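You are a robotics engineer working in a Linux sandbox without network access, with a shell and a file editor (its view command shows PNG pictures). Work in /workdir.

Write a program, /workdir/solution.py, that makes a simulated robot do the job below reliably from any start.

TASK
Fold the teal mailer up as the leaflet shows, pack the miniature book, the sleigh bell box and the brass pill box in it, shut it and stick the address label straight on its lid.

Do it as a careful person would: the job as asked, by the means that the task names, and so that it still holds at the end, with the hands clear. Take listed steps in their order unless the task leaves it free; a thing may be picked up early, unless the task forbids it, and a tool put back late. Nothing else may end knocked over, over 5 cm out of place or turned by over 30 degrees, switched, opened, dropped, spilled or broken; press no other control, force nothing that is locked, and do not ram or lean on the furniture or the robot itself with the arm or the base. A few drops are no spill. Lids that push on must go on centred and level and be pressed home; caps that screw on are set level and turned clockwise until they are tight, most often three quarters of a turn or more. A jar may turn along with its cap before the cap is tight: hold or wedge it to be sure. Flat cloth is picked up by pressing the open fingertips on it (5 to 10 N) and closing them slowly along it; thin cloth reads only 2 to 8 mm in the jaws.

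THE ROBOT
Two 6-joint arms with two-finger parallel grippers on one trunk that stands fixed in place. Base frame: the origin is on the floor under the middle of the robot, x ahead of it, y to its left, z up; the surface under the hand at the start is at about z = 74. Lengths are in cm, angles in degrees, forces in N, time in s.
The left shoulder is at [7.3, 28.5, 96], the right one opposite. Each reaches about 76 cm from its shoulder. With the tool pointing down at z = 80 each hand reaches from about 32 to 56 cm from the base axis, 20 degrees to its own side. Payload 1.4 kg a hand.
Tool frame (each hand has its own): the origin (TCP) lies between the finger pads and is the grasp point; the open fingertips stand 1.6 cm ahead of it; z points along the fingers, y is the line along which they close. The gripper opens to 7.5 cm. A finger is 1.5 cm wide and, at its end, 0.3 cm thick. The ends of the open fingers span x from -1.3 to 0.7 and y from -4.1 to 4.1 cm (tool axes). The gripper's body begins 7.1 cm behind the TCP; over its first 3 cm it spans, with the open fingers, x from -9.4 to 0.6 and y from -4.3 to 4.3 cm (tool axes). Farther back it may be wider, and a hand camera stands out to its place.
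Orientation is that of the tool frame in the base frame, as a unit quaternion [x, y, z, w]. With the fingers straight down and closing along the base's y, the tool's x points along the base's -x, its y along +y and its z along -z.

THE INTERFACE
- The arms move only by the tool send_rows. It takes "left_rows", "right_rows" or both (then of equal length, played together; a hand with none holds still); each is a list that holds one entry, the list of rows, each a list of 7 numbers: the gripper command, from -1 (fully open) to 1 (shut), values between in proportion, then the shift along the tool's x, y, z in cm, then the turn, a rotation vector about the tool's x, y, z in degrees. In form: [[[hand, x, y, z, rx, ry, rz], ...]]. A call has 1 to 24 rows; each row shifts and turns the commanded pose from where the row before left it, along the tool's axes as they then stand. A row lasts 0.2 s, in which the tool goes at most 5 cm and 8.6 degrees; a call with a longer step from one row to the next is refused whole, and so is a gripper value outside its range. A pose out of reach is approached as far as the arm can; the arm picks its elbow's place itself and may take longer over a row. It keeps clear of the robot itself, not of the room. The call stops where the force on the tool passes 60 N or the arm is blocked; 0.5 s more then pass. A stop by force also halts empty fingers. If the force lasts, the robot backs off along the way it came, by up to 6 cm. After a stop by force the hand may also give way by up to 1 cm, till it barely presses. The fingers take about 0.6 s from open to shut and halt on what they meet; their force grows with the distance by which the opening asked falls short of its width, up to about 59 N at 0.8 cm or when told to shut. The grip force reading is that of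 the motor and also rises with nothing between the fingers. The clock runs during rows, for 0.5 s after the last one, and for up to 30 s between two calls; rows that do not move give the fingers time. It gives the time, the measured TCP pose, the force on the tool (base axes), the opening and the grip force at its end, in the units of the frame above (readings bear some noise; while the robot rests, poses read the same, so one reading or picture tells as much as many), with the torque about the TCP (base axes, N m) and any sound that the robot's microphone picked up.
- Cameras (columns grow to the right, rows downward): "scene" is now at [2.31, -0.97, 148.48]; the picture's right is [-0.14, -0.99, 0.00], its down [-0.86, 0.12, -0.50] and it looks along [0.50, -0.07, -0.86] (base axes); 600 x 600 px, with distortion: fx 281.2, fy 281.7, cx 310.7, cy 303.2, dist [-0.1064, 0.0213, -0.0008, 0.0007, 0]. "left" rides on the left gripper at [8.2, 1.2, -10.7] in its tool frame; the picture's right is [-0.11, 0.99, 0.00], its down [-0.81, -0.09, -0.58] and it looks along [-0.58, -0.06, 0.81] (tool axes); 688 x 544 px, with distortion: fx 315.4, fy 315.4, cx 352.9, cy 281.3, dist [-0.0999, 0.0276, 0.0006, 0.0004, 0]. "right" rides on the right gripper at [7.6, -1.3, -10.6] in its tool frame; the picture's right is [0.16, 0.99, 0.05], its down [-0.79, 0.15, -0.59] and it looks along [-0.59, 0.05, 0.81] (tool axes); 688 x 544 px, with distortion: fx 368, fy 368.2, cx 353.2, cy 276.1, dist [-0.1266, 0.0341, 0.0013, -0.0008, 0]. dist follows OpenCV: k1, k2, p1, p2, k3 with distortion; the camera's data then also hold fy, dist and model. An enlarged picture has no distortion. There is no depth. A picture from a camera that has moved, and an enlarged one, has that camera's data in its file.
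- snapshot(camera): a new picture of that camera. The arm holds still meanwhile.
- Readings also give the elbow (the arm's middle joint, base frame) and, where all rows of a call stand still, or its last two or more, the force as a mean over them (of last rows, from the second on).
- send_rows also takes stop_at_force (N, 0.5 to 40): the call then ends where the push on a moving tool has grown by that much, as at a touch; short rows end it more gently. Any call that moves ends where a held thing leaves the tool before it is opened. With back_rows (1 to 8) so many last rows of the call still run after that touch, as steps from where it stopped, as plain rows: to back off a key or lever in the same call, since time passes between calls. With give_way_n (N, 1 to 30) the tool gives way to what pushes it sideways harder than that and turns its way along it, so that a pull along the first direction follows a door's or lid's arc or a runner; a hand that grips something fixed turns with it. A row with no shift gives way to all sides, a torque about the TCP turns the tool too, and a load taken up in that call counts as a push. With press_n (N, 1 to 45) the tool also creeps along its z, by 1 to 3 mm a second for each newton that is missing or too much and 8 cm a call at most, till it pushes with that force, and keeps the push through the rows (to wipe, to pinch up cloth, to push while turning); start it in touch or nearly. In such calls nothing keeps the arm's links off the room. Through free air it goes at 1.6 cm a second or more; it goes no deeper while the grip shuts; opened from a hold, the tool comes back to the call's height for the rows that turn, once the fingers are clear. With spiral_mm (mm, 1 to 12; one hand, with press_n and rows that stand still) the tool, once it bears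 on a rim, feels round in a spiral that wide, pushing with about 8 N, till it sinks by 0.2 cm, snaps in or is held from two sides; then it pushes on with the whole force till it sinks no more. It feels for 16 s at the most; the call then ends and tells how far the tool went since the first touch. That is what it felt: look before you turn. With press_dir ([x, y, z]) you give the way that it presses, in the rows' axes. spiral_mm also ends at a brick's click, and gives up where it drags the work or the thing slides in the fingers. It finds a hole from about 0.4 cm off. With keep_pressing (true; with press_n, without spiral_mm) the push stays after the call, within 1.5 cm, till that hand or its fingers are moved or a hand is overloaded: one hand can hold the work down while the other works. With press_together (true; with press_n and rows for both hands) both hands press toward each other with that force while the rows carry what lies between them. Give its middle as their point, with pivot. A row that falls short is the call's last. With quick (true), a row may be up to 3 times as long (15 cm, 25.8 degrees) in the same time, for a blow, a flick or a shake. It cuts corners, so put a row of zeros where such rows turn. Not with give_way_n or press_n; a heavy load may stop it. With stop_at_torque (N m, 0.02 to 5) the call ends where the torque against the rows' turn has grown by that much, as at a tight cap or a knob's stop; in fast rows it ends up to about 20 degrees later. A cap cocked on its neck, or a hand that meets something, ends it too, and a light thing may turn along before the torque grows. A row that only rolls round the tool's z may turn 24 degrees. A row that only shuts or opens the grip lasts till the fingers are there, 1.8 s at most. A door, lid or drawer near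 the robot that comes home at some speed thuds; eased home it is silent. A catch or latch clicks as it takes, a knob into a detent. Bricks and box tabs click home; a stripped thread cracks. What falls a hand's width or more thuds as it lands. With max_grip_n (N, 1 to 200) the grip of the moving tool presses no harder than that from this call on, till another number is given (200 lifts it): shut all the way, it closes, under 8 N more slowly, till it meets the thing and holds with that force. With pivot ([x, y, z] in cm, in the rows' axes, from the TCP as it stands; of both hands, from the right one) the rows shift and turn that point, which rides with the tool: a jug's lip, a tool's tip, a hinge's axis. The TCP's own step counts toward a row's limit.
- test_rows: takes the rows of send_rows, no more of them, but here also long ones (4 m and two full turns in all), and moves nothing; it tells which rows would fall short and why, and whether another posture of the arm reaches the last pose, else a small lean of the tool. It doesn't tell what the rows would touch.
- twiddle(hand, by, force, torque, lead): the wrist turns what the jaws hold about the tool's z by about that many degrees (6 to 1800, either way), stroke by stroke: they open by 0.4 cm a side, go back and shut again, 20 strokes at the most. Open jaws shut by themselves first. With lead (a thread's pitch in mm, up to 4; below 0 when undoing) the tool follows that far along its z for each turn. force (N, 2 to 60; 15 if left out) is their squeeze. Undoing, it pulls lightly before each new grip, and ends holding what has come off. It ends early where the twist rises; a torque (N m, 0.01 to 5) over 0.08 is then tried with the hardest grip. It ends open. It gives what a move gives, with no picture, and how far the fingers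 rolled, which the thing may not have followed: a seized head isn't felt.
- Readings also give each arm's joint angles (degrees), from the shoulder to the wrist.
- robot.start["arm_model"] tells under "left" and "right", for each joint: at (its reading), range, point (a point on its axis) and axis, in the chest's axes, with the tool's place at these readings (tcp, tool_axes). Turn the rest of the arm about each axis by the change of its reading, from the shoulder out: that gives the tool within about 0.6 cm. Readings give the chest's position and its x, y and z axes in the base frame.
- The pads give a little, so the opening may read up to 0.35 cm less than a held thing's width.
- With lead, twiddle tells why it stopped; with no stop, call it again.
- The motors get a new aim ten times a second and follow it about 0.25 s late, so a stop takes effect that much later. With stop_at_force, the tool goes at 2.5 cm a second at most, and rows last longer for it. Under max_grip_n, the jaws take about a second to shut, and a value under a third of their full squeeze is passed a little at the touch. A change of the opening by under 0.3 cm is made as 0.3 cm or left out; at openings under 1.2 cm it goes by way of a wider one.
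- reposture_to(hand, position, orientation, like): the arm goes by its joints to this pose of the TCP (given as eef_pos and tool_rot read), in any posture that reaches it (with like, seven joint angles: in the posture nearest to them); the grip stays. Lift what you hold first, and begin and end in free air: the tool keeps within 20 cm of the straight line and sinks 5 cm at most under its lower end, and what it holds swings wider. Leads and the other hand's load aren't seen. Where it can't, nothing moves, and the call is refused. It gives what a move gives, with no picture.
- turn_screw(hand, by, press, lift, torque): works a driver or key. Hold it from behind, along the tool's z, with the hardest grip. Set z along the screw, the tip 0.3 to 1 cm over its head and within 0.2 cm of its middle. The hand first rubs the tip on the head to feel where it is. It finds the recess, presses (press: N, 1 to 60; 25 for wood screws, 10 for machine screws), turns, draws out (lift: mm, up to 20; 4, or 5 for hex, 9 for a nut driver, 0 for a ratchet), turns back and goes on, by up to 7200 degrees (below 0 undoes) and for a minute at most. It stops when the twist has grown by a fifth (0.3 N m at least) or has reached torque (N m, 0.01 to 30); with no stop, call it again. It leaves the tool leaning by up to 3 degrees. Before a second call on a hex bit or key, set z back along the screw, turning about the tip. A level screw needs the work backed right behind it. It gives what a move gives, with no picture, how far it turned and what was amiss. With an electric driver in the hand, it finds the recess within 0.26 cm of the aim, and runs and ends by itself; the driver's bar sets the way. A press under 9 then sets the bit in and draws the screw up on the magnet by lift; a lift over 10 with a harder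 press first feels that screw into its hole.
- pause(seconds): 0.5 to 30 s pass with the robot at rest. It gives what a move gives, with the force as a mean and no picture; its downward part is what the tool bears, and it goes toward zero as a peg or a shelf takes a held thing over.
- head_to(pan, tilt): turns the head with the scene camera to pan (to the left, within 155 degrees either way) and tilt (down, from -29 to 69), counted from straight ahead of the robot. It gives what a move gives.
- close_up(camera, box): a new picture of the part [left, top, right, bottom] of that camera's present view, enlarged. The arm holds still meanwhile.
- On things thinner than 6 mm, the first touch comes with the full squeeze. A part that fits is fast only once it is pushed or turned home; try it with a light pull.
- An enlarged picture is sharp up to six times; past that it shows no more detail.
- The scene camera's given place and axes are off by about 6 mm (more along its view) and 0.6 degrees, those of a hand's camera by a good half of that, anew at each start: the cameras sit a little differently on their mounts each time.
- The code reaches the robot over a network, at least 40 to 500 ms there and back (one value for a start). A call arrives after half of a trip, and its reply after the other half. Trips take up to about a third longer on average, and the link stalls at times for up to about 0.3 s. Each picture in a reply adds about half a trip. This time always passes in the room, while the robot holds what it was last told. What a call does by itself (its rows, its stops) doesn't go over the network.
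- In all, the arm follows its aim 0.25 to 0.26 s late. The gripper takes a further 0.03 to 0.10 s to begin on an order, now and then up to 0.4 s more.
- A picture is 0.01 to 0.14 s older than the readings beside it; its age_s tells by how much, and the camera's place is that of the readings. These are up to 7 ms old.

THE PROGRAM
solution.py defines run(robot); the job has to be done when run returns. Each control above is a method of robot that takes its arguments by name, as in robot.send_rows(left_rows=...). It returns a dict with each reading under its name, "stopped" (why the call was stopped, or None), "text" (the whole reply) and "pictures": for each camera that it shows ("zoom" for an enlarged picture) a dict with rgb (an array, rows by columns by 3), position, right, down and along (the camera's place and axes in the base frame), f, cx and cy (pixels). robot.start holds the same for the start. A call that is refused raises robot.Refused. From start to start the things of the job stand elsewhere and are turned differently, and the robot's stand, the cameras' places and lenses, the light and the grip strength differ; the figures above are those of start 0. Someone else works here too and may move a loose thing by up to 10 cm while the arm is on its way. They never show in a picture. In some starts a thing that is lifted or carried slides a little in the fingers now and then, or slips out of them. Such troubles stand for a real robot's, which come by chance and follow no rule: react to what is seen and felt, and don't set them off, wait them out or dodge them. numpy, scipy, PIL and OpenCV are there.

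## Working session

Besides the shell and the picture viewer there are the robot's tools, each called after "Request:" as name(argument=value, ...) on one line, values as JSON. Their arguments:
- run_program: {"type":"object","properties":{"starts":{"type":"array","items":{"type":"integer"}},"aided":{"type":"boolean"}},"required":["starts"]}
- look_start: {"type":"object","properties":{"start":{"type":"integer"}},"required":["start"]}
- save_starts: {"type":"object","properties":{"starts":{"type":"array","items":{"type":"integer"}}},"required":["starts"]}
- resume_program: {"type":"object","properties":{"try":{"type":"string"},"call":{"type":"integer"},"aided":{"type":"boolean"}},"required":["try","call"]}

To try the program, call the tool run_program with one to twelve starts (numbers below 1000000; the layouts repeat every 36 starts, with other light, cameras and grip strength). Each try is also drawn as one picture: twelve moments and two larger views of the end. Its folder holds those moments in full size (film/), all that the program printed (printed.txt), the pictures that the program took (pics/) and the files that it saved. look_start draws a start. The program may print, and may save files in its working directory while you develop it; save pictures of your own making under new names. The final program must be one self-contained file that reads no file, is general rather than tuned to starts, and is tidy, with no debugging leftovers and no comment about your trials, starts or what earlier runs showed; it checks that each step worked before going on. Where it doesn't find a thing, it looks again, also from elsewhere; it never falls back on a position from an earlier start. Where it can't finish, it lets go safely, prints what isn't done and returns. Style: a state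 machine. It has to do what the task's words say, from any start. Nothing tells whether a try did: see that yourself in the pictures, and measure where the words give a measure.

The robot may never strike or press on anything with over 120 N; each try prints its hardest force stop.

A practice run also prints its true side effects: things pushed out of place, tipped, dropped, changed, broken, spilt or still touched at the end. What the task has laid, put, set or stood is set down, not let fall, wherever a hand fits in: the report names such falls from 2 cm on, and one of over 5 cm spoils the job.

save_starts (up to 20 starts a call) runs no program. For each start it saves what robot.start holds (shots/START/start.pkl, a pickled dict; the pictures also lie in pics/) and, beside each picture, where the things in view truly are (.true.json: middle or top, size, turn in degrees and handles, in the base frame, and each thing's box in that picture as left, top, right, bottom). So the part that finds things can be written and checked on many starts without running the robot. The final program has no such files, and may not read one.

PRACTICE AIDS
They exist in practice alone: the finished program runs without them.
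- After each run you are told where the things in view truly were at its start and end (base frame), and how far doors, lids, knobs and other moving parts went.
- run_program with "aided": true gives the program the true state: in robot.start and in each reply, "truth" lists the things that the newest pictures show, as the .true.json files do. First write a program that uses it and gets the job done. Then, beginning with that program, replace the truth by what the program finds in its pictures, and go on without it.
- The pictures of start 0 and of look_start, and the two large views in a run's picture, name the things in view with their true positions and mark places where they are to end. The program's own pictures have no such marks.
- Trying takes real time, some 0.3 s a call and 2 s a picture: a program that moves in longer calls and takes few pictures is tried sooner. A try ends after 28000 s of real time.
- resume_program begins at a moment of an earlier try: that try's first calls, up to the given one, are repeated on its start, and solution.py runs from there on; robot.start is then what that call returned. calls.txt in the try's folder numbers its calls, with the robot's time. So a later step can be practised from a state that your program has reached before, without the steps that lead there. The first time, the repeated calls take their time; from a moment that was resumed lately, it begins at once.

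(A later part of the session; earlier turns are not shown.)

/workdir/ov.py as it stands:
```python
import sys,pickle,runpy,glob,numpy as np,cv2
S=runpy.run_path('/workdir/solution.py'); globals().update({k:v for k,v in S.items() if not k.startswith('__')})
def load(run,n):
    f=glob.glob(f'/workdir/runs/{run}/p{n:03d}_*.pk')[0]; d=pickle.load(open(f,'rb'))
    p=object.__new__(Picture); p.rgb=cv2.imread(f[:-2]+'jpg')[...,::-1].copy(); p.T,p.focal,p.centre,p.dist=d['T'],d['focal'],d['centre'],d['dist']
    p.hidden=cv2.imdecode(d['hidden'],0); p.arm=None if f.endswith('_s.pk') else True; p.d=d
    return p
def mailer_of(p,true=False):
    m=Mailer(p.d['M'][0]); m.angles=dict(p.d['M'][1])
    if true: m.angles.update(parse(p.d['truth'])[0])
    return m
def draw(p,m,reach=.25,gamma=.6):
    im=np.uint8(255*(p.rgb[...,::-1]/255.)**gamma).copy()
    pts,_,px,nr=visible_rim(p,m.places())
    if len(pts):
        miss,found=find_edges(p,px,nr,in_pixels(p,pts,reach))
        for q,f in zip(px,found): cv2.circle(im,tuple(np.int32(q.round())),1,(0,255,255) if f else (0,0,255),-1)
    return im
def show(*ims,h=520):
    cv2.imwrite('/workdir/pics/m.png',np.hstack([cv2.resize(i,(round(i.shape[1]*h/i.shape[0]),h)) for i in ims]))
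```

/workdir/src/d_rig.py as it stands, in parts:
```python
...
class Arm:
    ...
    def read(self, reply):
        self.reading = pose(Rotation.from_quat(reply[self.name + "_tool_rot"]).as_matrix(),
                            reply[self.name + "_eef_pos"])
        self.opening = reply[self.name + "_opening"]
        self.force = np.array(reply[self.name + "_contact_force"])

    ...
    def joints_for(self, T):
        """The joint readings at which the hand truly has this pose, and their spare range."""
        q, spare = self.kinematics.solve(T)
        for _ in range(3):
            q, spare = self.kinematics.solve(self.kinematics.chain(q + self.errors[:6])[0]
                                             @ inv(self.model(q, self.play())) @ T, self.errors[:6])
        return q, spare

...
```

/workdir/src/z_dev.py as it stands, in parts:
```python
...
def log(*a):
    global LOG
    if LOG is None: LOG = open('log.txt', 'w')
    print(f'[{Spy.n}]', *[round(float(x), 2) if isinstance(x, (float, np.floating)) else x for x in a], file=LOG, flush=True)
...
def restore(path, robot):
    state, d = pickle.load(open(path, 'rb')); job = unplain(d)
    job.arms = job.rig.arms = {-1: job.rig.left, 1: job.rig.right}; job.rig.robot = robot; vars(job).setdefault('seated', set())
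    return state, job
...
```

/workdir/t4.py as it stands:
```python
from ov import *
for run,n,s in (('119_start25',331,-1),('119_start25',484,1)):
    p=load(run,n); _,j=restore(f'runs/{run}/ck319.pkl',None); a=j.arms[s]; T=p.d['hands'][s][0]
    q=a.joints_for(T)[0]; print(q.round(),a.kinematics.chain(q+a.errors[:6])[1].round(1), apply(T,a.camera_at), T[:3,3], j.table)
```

View /workdir/pics/m.png

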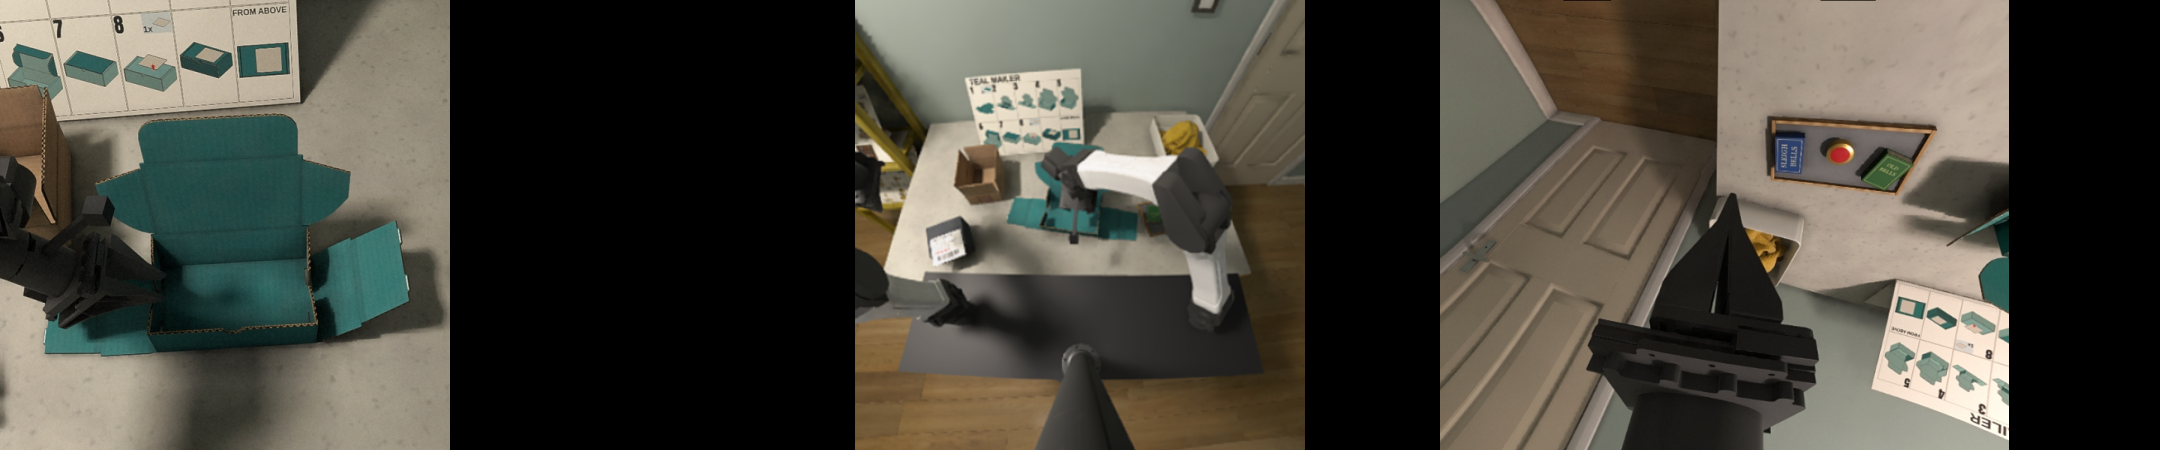

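```bash
cd /workdir && sed -i 's/ck319/ck320/' t4.py && python3 t4.py; cat src/b_arm.py; cat > t5.py <<'E'
from ov import *
import re
for d in sorted(glob.glob('runs/11[89]_start*')):
    run=d[5:]; L=open(d+'/log.txt').read(); m=re.findall(r'\[(\d+)\] pressed',L)
    if not m: continue
    _,j=restore(sorted(glob.glob(d+'/ck*'))[-1],None); a=j.arms[-1]; T=load(run,int(m[0])).d['hands'][-1][0]
    m2=re.findall(r'\[(\d+)\] rolling',L); T2=load(run,int(m2[-1])).d['hands'][1][0]
    print(run,a.joints_for(T)[0].round(),j.arms[1].joints_for(T2)[0].round(),'left forearm' in L,'right forearm' in L)
E
python3 t5.py
```

```text
[  2.  39. 121.  24.  44. -91.] [[  6.   30.   96. ]
 [  8.   30.1  96. ]
 [ 24.8  30.6 116.4]
 [ 38.4  31.   95.2]
 [ 37.8  31.   87.8]
 [ 37.8  31.   87.8]] [40.37 16.73 92.26] [39.25 15.86 79.43] 73.36423499370608
[ 22.  12. 123.  25.  -4.  24.] [[  6.  -30.   96. ]
 [  7.9 -29.3  96. ]
 [ 13.3 -27.2 121.8]
 [ 33.3 -19.4 108.6]
 [ 35.5 -18.6 101.6]
 [ 35.5 -18.6 101.6]] [ 25.62 -17.61  92.57] [ 37.18 -15.55  84.98] 73.36423499370608


DOWN = np.diag([-1.0, 1.0, -1.0])


class Kinematics:
    """One arm's chain (a swivel, three pitch joints, a side tilt, a roll), sized from the robot's model."""

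    def __init__(self, start, hand):
        model = start["arm_model"][hand]
        used = [i for i, (low, high) in enumerate(model["range"]) if high > low]
        points = np.array(model["point"])[used] + start["chest position"]
        at, tilt_axis = np.array(model["at"])[used], unit(model["axis"][used[4]])
        self.range = np.array(model["range"])[used]
        self.range[4] -= self.range[4].mean()
        self.base = np.r_[points[0, :2], points[1, 2]]
        wrist = points[4] + tilt_axis * ((points[3] - points[4]) @ tilt_axis)
        self.lengths = np.linalg.norm(np.diff([self.base, *points[1:4], wrist], axis=0), axis=1)
        self.crook = np.degrees(np.arccos(unit(points[3] - points[2])[2])) - at[1] - at[2]
        self.wrist = np.array(model["tool_axes"]) @ (wrist - model["tcp"] - start["chest position"])

    def chain(self, q):
        """The tool's pose, and a point and the direction of each joint's axis."""
        swivel = turn(Z, q[0])
        pitches = np.radians([90, q[1], q[1] + q[2] + self.crook, q[1] + q[2] + q[3]])
        links = self.lengths[:, None] * (np.outer(np.sin(pitches), swivel[:, 0]) + np.outer(np.cos(pitches), Z))
        joints = self.base + np.cumsum(links, axis=0)
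        R = swivel @ turn(Y, q[1] + q[2] + q[3]) @ turn(X, q[4])
        axes = np.array([Z, swivel[:, 1], swivel[:, 1], swivel[:, 1], R[:, 0], R[:, 2]])
        R = R @ turn(Z, q[5])
        return pose(R, joints[3] - R @ self.wrist), np.array([self.base, *joints, joints[3]]), axes

    def solve(self, T, zeros=0.0):
        """Joint angles for a pose, and their least distance from a joint's end (negative out of reach)."""
        wrist = apply(T, self.wrist) - self.base
        swivel = math.degrees(math.atan2(wrist[1], wrist[0]))
        R = turn(Z, -swivel) @ T[:3, :3]
        pitch = math.pi - math.atan2(R[0, 2], -R[2, 2])
        tilt = -math.asin(max(-1.0, min(1.0, R[1, 2])))
        roll = math.atan2(R[1, 0], R[1, 1])
        offset, upper, fore, neck = self.lengths
        out = math.hypot(wrist[0], wrist[1]) - offset - neck * math.sin(pitch)
        up = wrist[2] - neck * math.cos(pitch)
        stretch = (out * out + up * up - upper * upper - fore * fore) / (2 * upper * fore)
        elbow = math.acos(max(-1.0, min(1.0, stretch)))
        shoulder = math.atan2(out, up) - math.atan2(fore * math.sin(elbow), upper + fore * math.cos(elbow))
        elbow -= math.radians(self.crook)
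        q = np.r_[swivel, np.degrees([shoulder, elbow, pitch - shoulder - elbow, tilt, roll])] - zeros
        spare = min((q - self.range[:, 0]).min(), (self.range[:, 1] - q).min(), 200 * (1 - abs(stretch)))
        return q, spare
118_start1 [ -14.   40.  118.    9.   44. -109.] [ 20.  30. 128.   2.  -2.  22.] False False
118_start12 [ -14.   45.  105.   20.   43. -106.] [ 11.  27. 132.  -5.  -5.  12.] False False
118_start19 [ -6.  39. 114.  21.  41. -99.] [ 19.  30. 126.   3.  -1.  23.] False False
118_start2 [ -16.   39.  119.    7.   42. -112.] [ 17.  29. 130.   2.  -6.  21.] False False
118_start20 [ -10.   36.  120.   13.   43. -100.] [ 24.  29. 128.   0.   1.  24.] False False
118_start26 [ -15.   36.  119.   11.   43. -108.] [ 18.  25. 132.   2.  -3.  23.] False False
118_start28 [ -10.   41.  111.   20.   42. -102.] [ 24.  33. 122.   3.  -1.  23.] False False
118_start31 [ 19.  43. 110.  46.  43. -72.] [ 37.  38. 112.   9.   3.  36.] False False
118_start33 [ -10.   39.  115.   17.   44. -104.] [ 20.  29. 128.  -0.  -2.  22.] False False
118_start34 [ -29.   39.  114.   -3.   37. -113.] [ -3.  25. 134.   4. -10.  -0.] False False
118_start4 [ -3.  39. 118.  19.  46. -95.] [ 22.  31. 128.  -0.  -1.  22.] False False
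118_start5 [  5.  44. 104.  40.  47. -87.] [ 34.  34. 119.   1.   2.  34.] False False
119_start0 [ -14.   39.  116.   10.   42. -108.] [ 20.  32. 124.   3.  -0.  21.] False False
119_start10 [ -20.   43.  110.   11.   41. -114.] [  5.  26. 134.  -2.  -8.   6.] False False
119_start11 [ 22.  48.  99.  54.  39. -59.] [ 38.  38. 111.   8.   4.  41.] False False
119_start12 [ -15.   46.  104.   21.   43. -106.] [ 11.  27. 132.  -5.  -5.  11.] False False
119_start13 [ 10.  40. 115.  33.  46. -85.] [ 36.  37. 113.   6.   1.  38.] False False
119_start16 [ -17.   39.  117.    9.   42. -113.] [  5.  26. 133.   1.  -6.   9.] False False
119_start2 [ -15.   39.  120.    8.   43. -111.] [ 17.  29. 130.   2.  -6.  21.] False True
119_start25 [  2.  36. 125.  18.  44. -92.] [ 22.  30. 128.   3.  -4.  25.] True True
119_start26 [ -14.   36.  120.   11.   44. -107.] [ 17.  26. 130.  -1.  -3.  19.] False False
119_start7 [ -13.   47.  106.   15.   46. -101.] [ 25.  35. 122.   1.   1.  27.] False False
119_start9 [ 11.  43. 107.  44.  45. -74.] [ 37.  39. 109.  12.   3.  33.] False False
```

```bash
cd /workdir && cat src/j_label.py; sed -n '/^def match_sketch/,/^Thing/p' src/e_vision.py; for d in runs/11[89]_start*; do echo $(basename $d) $(grep "\] pinch" $d/log.txt | tail -1 | cut -d' ' -f3-) $(grep "\] on lid" $d/log.txt | tail -1| cut -d' ' -f4- | sed 's/\[(.*//'); done
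```

```text
ON_LID = pose(p=(0, -0.1, HIGH + CARD))


class Labelling(Closing):
    """Peels the label off its feeder by a front corner, lays it on the lid and presses it down."""

    corner, pinch, nip = 3.3, np.eye(3), (-1.9, 0.5)

    def on_label(self, frame, y, z, opening=0.0, push=(0, 0, 0)):
        """The left hand's station with its lower fingertip in line with the label's corner."""
        spot = fingertip(self.pinch, -Z - Y, opening)
        return Station(frame @ tip_at((self.corner, y, z), self.pinch, spot), opening, frame[:3, :3] @ push)

    def over_label(self, frame, opening, lift, force=0.0):
        """The left hand's station, stood upright, with its far fingertip over the label's middle strip."""
        R = turn(X, math.degrees(math.acos(abs(self.pinch[2, 1]))) - 98) @ self.pinch
        return Station(frame @ tip_at((self.corner, 1.2, lift), R, fingertip(R, Y, opening)), opening, -force * Z)

    def peeled(self, angle):
        """The frame of the label's pinched side once it is bent up by an angle."""
        side = np.sign(self.corner)
        return self.label @ about(side * LABEL_X / 3 * X, -side * Y, angle)

    def plan_pinch(self, places):
        """Chooses how to pinch the label, and the first of the box's places at which the arm can lay it so."""
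        arm, obstacles = self.rig.left, Boxes(self.fixtures.values())

        def merit(option):
            k, side, bend, skew = option
            self.corner, self.pinch = 3.3 * side, turn(X, -bend) @ pointing(turn(Z, skew) @ -Y, side * X)
            stations = [self.on_label(self.label, -5, 1, OPEN), self.on_label(self.label, -2, 8),
                        self.on_label(self.peeled(30), -2, 1),
                        self.on_label(places[k] @ ON_LID, 0.5, 8), self.on_label(places[k] @ ON_LID, -2, 0.5),
                        self.over_label(places[k] @ ON_LID, 3.0, 2.0)]
            room = min(1.6, *(arm.room(station.pose, obstacles) for station in stations))
            return room - 0.15 * k - 0.02 * bend - 0.02 * abs(skew)

        best = max(product(range(len(places)), (1, -1), (50, 60, 70, 77), (0, -15, 15, -30, 30)), key=merit)
        log('pinch', best, merit(best) + 1)
        merit(best)
        return places[best[0]]

    def face_label(self):
        """Turns the shut box, if need be, so that the left arm can bring the label onto it."""
        self.look()
        if not self.find_label(self.rig.picture()):
            self.turn_head(*((15, 58), (0, 62))[self.attempt % 2])
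            return False
        others = [self.best_place(pose(turn(Z, yaw), (42, 6, self.table)), []) for yaw in (-90, -103, -116, -129)]
        place = self.plan_pinch([self.mailer.T, *others])
        if place is self.mailer.T:
            return True
        self.drag(place, [[(s * 10.5, 0, 5, 90 - 90 * s) for s in (-1, 1)]], squeeze=7)
        return apart(self.mailer.T, place)[1] < 6

    def scoop_label(self):
        """Bends the label's overhanging strip up with the lower finger and shuts the fingers on it."""
        arm, at = self.rig.left, partial(self.on_label, self.label)
        sine, cosine = np.abs(self.pinch[1:, 1])
        depth, hinge = min(1.5, OPEN * cosine - 0.6), np.array([-LABEL_Y / 3, 0])
        under = [hinge + polar(2 * LABEL_Y / 3, 180 - angle) + (depth * cosine / sine + 0.45, -depth) for angle in (0, 15, 25, 36)]
        nip = hinge + (0.7 + 0.2 * self.attempt) * np.array([-cosine, sine])
        self.swing({arm: at(-5.2, 2.5, OPEN)})
        self.rig.move({arm: [at(y, z, OPEN) for y, z in [(-5.2, -0.3), (-4.7, -depth), *under]]}, 3)
        self.peek('scooped', arm)
        self.rig.move({arm: [*[at(*nip + (-0.1, 0.05), 1.5)] * 3, *[at(*nip, 0, 1.5 * self.pinch[:, 2])] * 5]}, 2, max_grip_n=200)

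    def peel_label(self):
        arm = self.rig.left
        if self.label_on_lid() is not None:
            return True
        if not self.find_label(self.rig.picture()):
            return False
        obstacles = self.obstacles(arm)
        views = [arm.within_reach(tip_at(self.label[:3, 3] + [1, 2, 6], turn(Z, heading) @ hand((-11, 4))), TIP, 6, 50)
                 for heading in (-70, -40, -100, 0, 90)]
        self.swing({arm: Station(max(views, key=lambda T: min(arm.room(T, obstacles), 3)), OPEN)})
        self.rig.wait()
        before = self.rig.picture(arm)
        label, _ = match_label(before, self.label, 3, 0.2, range(-20, 21, 2))
        label, match = match_label(before, label, 0.5, 0.07, np.arange(-1.5, 1.6, 0.5))
        log('label', label[:3, 3], rotvec(label)[2], match)
        if match < 0.25:
            raise Trouble("the label does not show in the hand's camera")
        self.label, at = label, partial(self.on_label, label)
        self.plan_pinch([self.mailer.T])
        self.scoop_label()
        self.nip = y, z = apply(inv(label) @ arm.pose(), TIP)[1:]
        log('nip', y, z, arm.opening)
        for angle, force in ((6, 2), (12, 3), (18, 4), (24, 5), (30, 6), (30, 8)):
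            self.rig.move({arm: [self.on_label(self.peeled(angle), y, z, 0, force * Z)] * 2}, 2)
            log('peel', angle, apply(inv(label) @ arm.pose(), TIP), arm.opening, arm.pushing())
            if force > 3 and arm.pushing()[2] < 0.45 * force:
                break
        else:
            raise Trouble("the label does not come off its feeder")
        self.rig.move({arm: [self.on_label(self.peeled(angle), y, z + 3), at(y - 0.5, 9)]}, 5)
        spots = (apply(label, block(range(-4, 5), rows, (0,))) for rows in ((0, 2, 4), (6, 7, 8)))
        (was, now), (_, bare) = ([np.median(sample(view.rgb, view.project(area)[None])) for view in (before, after)]
                                 for after in [self.rig.picture(arm)] for area in spots)
        log('peeled', was, now, bare, true_of('address label'), true_of('feeder'))
        if now > max(0.7 * was, 1.7 * bare):
            raise Trouble("the label is still on its feeder")
        return True

    def lay_label(self):
        """Sets the hanging label's far edge on the lid, lowers the rest and spreads the fingers to free its corner."""
        arm, (y, z) = self.rig.left, self.nip
        if self.label_on_lid() is not None:
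            return True
        at, holding = (partial(station, self.mailer.T @ ON_LID) for station in (self.on_label, self.over_label))

        def sloped(angle, lift=0.0):
            back, up = polar(4 * LABEL_Y / 3, angle)
            return at(y + 4 * LABEL_Y / 3 - back, z + up + lift)

        slope = math.degrees(math.acos(abs(self.pinch[2, 1])))
        self.rig.move({arm: [sloped(slope, 5)]}, 10)
        self.rig.move({arm: [sloped(slope, 1)]}, 5)
        self.rig.move({arm: [sloped(angle) for angle in np.linspace(slope, 0, 6)]}, 2)
        self.peek('laid', arm)
        log(true_of('address label'))
        self.rig.move({arm: [at(y, z + 0.2, 1.5), holding(3.0, 0.7), *[holding(3.0, -0.3, 8)] * 3]}, 3)
        self.peek('held', arm)
        log(true_of('address label'))
        self.rig.move({arm: [holding(opening, -0.3, 8) for opening in (*np.linspace(3.0, OPEN, 12), OPEN, OPEN)]}, 3)
        self.peek('off', arm)
        log(true_of('address label'))
        self.rig.move({arm: [holding(OPEN, 0.5), holding(OPEN, 5)]}, 4)
        self.withdraw(-1)
        return self.label_on_lid() is not None

    def label_on_lid(self):
        """The label's pose on the lid as the head sees it, or None."""
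        self.look(slide=3)
        picture = self.overview()
        label, match = match_sketch(picture, teal_of(picture)[..., 1] < 0.15, [(1.0, LABEL)], self.mailer.T @ ON_LID,
                                    3.5, 0.1, range(-12, 13))
        log('on lid', apply(inv(self.mailer.T), label[:3, 3]), rotvec(inv(self.mailer.T) @ label)[2], match, true_of('address label'))
        return label if match > 0.35 else None

    def press_label(self):
        arm, label = self.rig.right, self.label_on_lid()
        if label is None:
            return False
        stations = []
        for spot in apply(label, block((-3.3, 0, 3.3), (3.1, 0, -3.1), (0,))):
            up, down = (tip_at(spot + lift * Z, hand((-15, -10))) for lift in (1.5, -0.3))
            stations += [Station(up, 0.0), *[Station(down, 0.0, -4 * Z)] * 3, Station(up, 0.0)]
        self.swing({arm: raised(stations[0], 4)})
        self.rig.move({arm: stations + [raised(stations[-1], 4)]}, 4)
        self.withdraw(1)
        label = self.label_on_lid()
        return label is not None and apart(self.mailer.T, label)[1] < 6 and self.is_shut()
def match_sketch(picture, image, solids, frame, half, step, yaws):
    """The pose near a frame at which shaded convex solids best match an image of a picture, and how well."""
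    def detail(view):
        return cv2.GaussianBlur(view, (0, 0), 0.8) - cv2.GaussianBlur(view, (0, 0), 8)

    best = frame, 0.0
    for yaw in yaws:
        turned = frame @ pose(turn(Z, yaw))
        outlines = [apply(inv(turned), picture.on_level(apply(turned, corners), frame[2, 3]))[:, 1::-1] / step
                    for _, corners in solids]
        rim = round(np.abs(np.vstack(outlines)).max() + 3 / step)
        sketch = np.zeros((2 * rim + 1,) * 2, np.float32)
        for (shade, _), outline in zip(solids, outlines):
            cv2.fillConvexPoly(sketch, cv2.convexHull(np.int32(np.round(outline) + rim)), shade)
        grid, view, seen = plan_view(picture, np.float32(image), turned, half + rim * step, step)
        view, sketch = detail(view) * seen, detail(sketch)
        energy = cv2.boxFilter(view * view, -1, sketch.shape, normalize=False)[rim:-rim, rim:-rim]
        score = cv2.matchTemplate(view, sketch, cv2.TM_CCORR) / np.sqrt((energy + 5) * (sketch * sketch).sum())
        _, peak, _, (column, row) = cv2.minMaxLoc(score)
        if peak > best[1]:
            best = pose(turned[:3, :3], grid[row + rim, column + rim]), peak
    return best


def search_mailer(mailer, picture, half, yaws):
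    """Moves the mailer to where its shape best matches the teal in a picture; tells how well it does."""
    solids = [(1.0, apply(place, outline)) for place, outline in zip(folded(mailer.angles).values(), OUTLINES)]
    teal = teal_of(picture)[..., 1] > 0.22
    rough, _ = match_sketch(picture, teal, solids, mailer.T, half, 0.6, yaws)
    mailer.T, match = match_sketch(picture, teal, solids, rough, 4, 0.3, range(-8, 9, 2))
    return match


# The label's frame: x along its lines of text, y toward the feeder's back. Its front strip overhangs.
LABEL_X, LABEL_Y, FEEDER_HIGH = 5.0, 4.6, 7.5
LABEL = block((-LABEL_X, LABEL_X), (-LABEL_Y, LABEL_Y), (0,))
FEEDER = block((-6, 6), (-2.2, 9.6), (-FEEDER_HIGH, 0))
TRAY = block((-6.8, 6.8), (-11.6, 11.6), (0, 1.2))
CARTON = np.vstack([block((-8.4, 8.4), (-6.4, 6.4), (0,)), block((-8.8, 8.8), (-6.8, 6.8), (12.2,))])


def match_label(picture, frame, half, step, yaws):
    """The pose of a light label on a dark feeder near a frame, and how well it matches."""
    return match_sketch(picture, np.log(picture.rgb.mean(2) + 40), [(-0.75, FEEDER), (0.25, LABEL)], frame, half, step, yaws)


Colour = namedtuple("Colour", "hue hue_range saturation")
BROWN = Colour(33, 16, 0.3)
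# A thing to pack: the colour and size of the patch on its top, and its height.
Thing = namedtuple("Thing", "name colour long wide high")
118_start1 (0, 1, 50, 0) 1.6 [-0.3 -0.4 6.61] 0.0 0.69
118_start12 (0, -1, 50, 0) 1.6 [0.1 0.2 6.61] 0.0 0.7
118_start19 (0, -1, 50, 0) 1.6 [-0.29 -0.31 6.61] 2.0 0.69
118_start2 (0, 1, 77, 0) 1.06 [-3.6 -1.91 6.61] -3.0 0.19
118_start20 (0, -1, 50, -15) 1.3 [-0.43 -0.99 6.61] -2.0 0.62
118_start26 (0, 1, 60, 0) 1.4 [-0.01 -0.5 6.61] -1.0 0.67
118_start28 (0, 1, 50, 0) 1.6 [ 0.1 -0.1 6.61] 1.0 0.7
118_start31 (0, -1, 50, -30) 1.0 [-0.2 -1. 6.61] 0.0 0.6
118_start33 (0, 1, 50, 0) 1.6 [ 0.1 -1.1 6.61] 0.0 0.62
118_start34 (0, -1, 50, 0) 1.26 [-0.78 -0.73 6.61] 2.0 0.65
118_start4 (0, -1, 50, 0) 1.6 [-0.2 -0.4 6.61] 0.0 0.68
118_start5 (0, -1, 50, 0) 1.6 [-0.1 -0.4 6.61] 0.0 0.7
119_start0 (0, 1, 50, 0) 1.6 [-0.29 -0.41 6.61] 1.0 0.7
119_start10 (0, 1, 50, 0) 1.6 [ 0.19 -0.7 6.61] -1.0 0.67
119_start11 (0, -1, 50, -15) 1.3 [-0.58 -1.16 6.61] -4.0 0.61
119_start12 (0, -1, 50, 0) 1.6 [0.4 0.2 6.61] 0.0 0.7
119_start13 (0, -1, 50, -30) 1.0 [-0.26 -0.62 6.61] 4.0 0.68
119_start16 (0, 1, 70, 0) 1.2 [ 0.28 -0.61 6.61] -2.0 0.67
119_start2 (0, 1, 77, 0) 1.06 [ 0.1 -0.2 6.61] 0.0 0.7
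119_start25 (0, 1, 70, 0) 1.2 [ 0. -0.3 6.61] 0.0 0.69
119_start26 (0, 1, 60, 0) 1.4 [-0.1 -1.1 6.61] 0.0 0.57
119_start30
119_start7 (0, 1, 77, 0) 1.06 [-0.2 0.7 6.61] 0.0 0.65
119_start9 (0, 1, 50, -15) 1.3 [-0.29 -0.41 6.61] 1.0 0.69
```

```bash
cd /workdir && for r in 119_start11 119_start13 119_start26; do echo == $r; sed -n '/STATE peel the label/,/STATE press the label/p' runs/$r/log.txt | grep -v "LOOK\|STATE\|on lid" | sed 's/  */ /g; s/lid=.*@/@/' | cut -c1-150; done
```

```text
== 119_start11
[774] label [27.72 50.55 81.28] -85.0 0.6 [(28.2, 50.5, 81.0, -83.0, 0)]
[777] label [27.71 50.68 81.28] -83.0 0.52
[777] pinch (0, -1, 50, -15) 1.3
[780] scooped Wl=96 @42.1,5.9,-87 | [-48.6 -11.3 10.1] [-0.4 -1.6 1.2] 7.46
[781] nip -1.81 0.48 0.0
[782] peel 6 [-2.98 -1.84 0.67] 0.0 [-0.72 0.46 2.49]
[783] peel 12 [-2.87 -1.8 1.09] 0.0 [1.7 0.04 0.9 ]
[784] peel 18 [-2.75 -1.78 1.36] 0.0 [ 2.63 -0.44 0.61]
[786] peeled 236.0 112.0 112.0 [(26.8, 50.5, 87.9, -89.0, 60)] [(31.9, 50.9, 77.2, -83.0, 0)]
[793] laid @42.2,5.8,-87 | [-3.2 -2.1 7.1] [ 0.9 1.1 -0.7] 0.0
[793] [(41.9, 6.4, 81.3, -86.0, 7)]
[795] held @42.2,5.8,-87 | [-3.4 -0.8 6.7] [ 1.3 0.4 -9.4] 3.04
[795] [(41.3, 5.9, 81.2, -92.0, 2)]
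[797] off @43.8,5.7,-89 | [-3.2 -1.3 6.8] [-0.9 -1.5 -6.5] 7.49
[797] [(42.8, 6.2, 79.9, -93.0, 2)]
== 119_start13
[657] label [25.74 47.55 80.58] -96.0 0.58 [(25.7, 47.9, 80.7, -94.0, 0)]
[660] label [25.91 47.87 80.58] -94.0 0.48
[660] pinch (0, -1, 50, -30) 1.0
[660] way left 0.68 [-7. 0. 8.] [-7. 0. 8.]
[663] scooped Wl=92 @41.6,6.3,-87 | [-45.6 -13.4 10.2] [ 0.1 0. -0. ] 7.46
[664] nip -1.9 0.55 0.0
[665] peel 6 [-3.09 -1.97 1.05] 0.0 [0.48 0.1 0.93]
[666] peel 12 [-2.52 -1.91 1.62] 0.0 [ 1.32 -0.14 0.19]
[667] peel 18 [-2.02 -1.6 2.06] 0.0 [ 0.62 0.11 -0.25]
[669] peeled 159.0 77.0 78.0 [(24.0, 48.3, 87.5, -98.0, 59)] [(29.3, 47.7, 76.9, -94.0, 0)]
[676] laid @41.7,6.3,-87 | [-3.3 -2.1 7.1] [ 0.7 0.6 -0.3] 0.0
[676] [(41.4, 6.5, 81.1, -86.0, 7)]
[678] held @41.7,6.3,-87 | [-3.4 -0.8 6.7] [ 1.8 0.4 -9.1] 2.89
[678] [(41.3, 6.4, 81.0, -83.0, 2)]
[680] off @42.9,6.2,-87 | [-3.3 -1.8 6.9] [-1.6 -1.3 -7.3] 7.49
[680] [(42.5, 6.4, 79.6, -84.0, 2)]
== 119_start26
[699] label [32. 37.4 81.49] -90.0 0.73 [(31.7, 37.3, 82.4, -88.0, 0)]
[702] label [32.24 37.82 81.49] -87.5 0.51
[702] pinch (0, 1, 60, 0) 1.4
[705] scooped @37.4,4.1,-86 | [-30.3 -3.4 9.5] [-1. 2.7 -2.7] 7.49
[706] nip -1.96 0.86 0.05
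[707] peel 6 [ 3.38 -1.89 1.07] 0.05 [0.15 0.64 1.52]
[708] peel 12 [ 3.21 -1.88 1.61] 0.05 [ 5.26 2.1 -5.14]
[709] peel 18 [ 3.06 -1.86 1.58] 0.05 [ 2.8 1.57 -0.42]
[711] peeled 175.0 77.0 78.0 [(29.6, 37.5, 88.9, -83.0, 67)] [(35.4, 37.4, 78.6, -88.0, 0)]
[718] laid @37.4,4.2,-86 | [ 3.4 -2.4 7.4] [ 0. 0.9 -0.7] 0.05
[718] [(37.1, 4.2, 82.8, -86.0, 4)]
[720] held @37.7,4.1,-85 | [ 3.5 -0.7 6.5] [-0.2 0.2 -8. ] 2.95
[720] [(36.9, 4.1, 82.7, -85.0, 2)]
[722] off @39.0,4.3,-84 | [ 3.5 -1.6 6.7] [ 0. -1.4 -7.4] 7.49
[722] [(38.1, 4.2, 81.3, -84.0, 2)]
```

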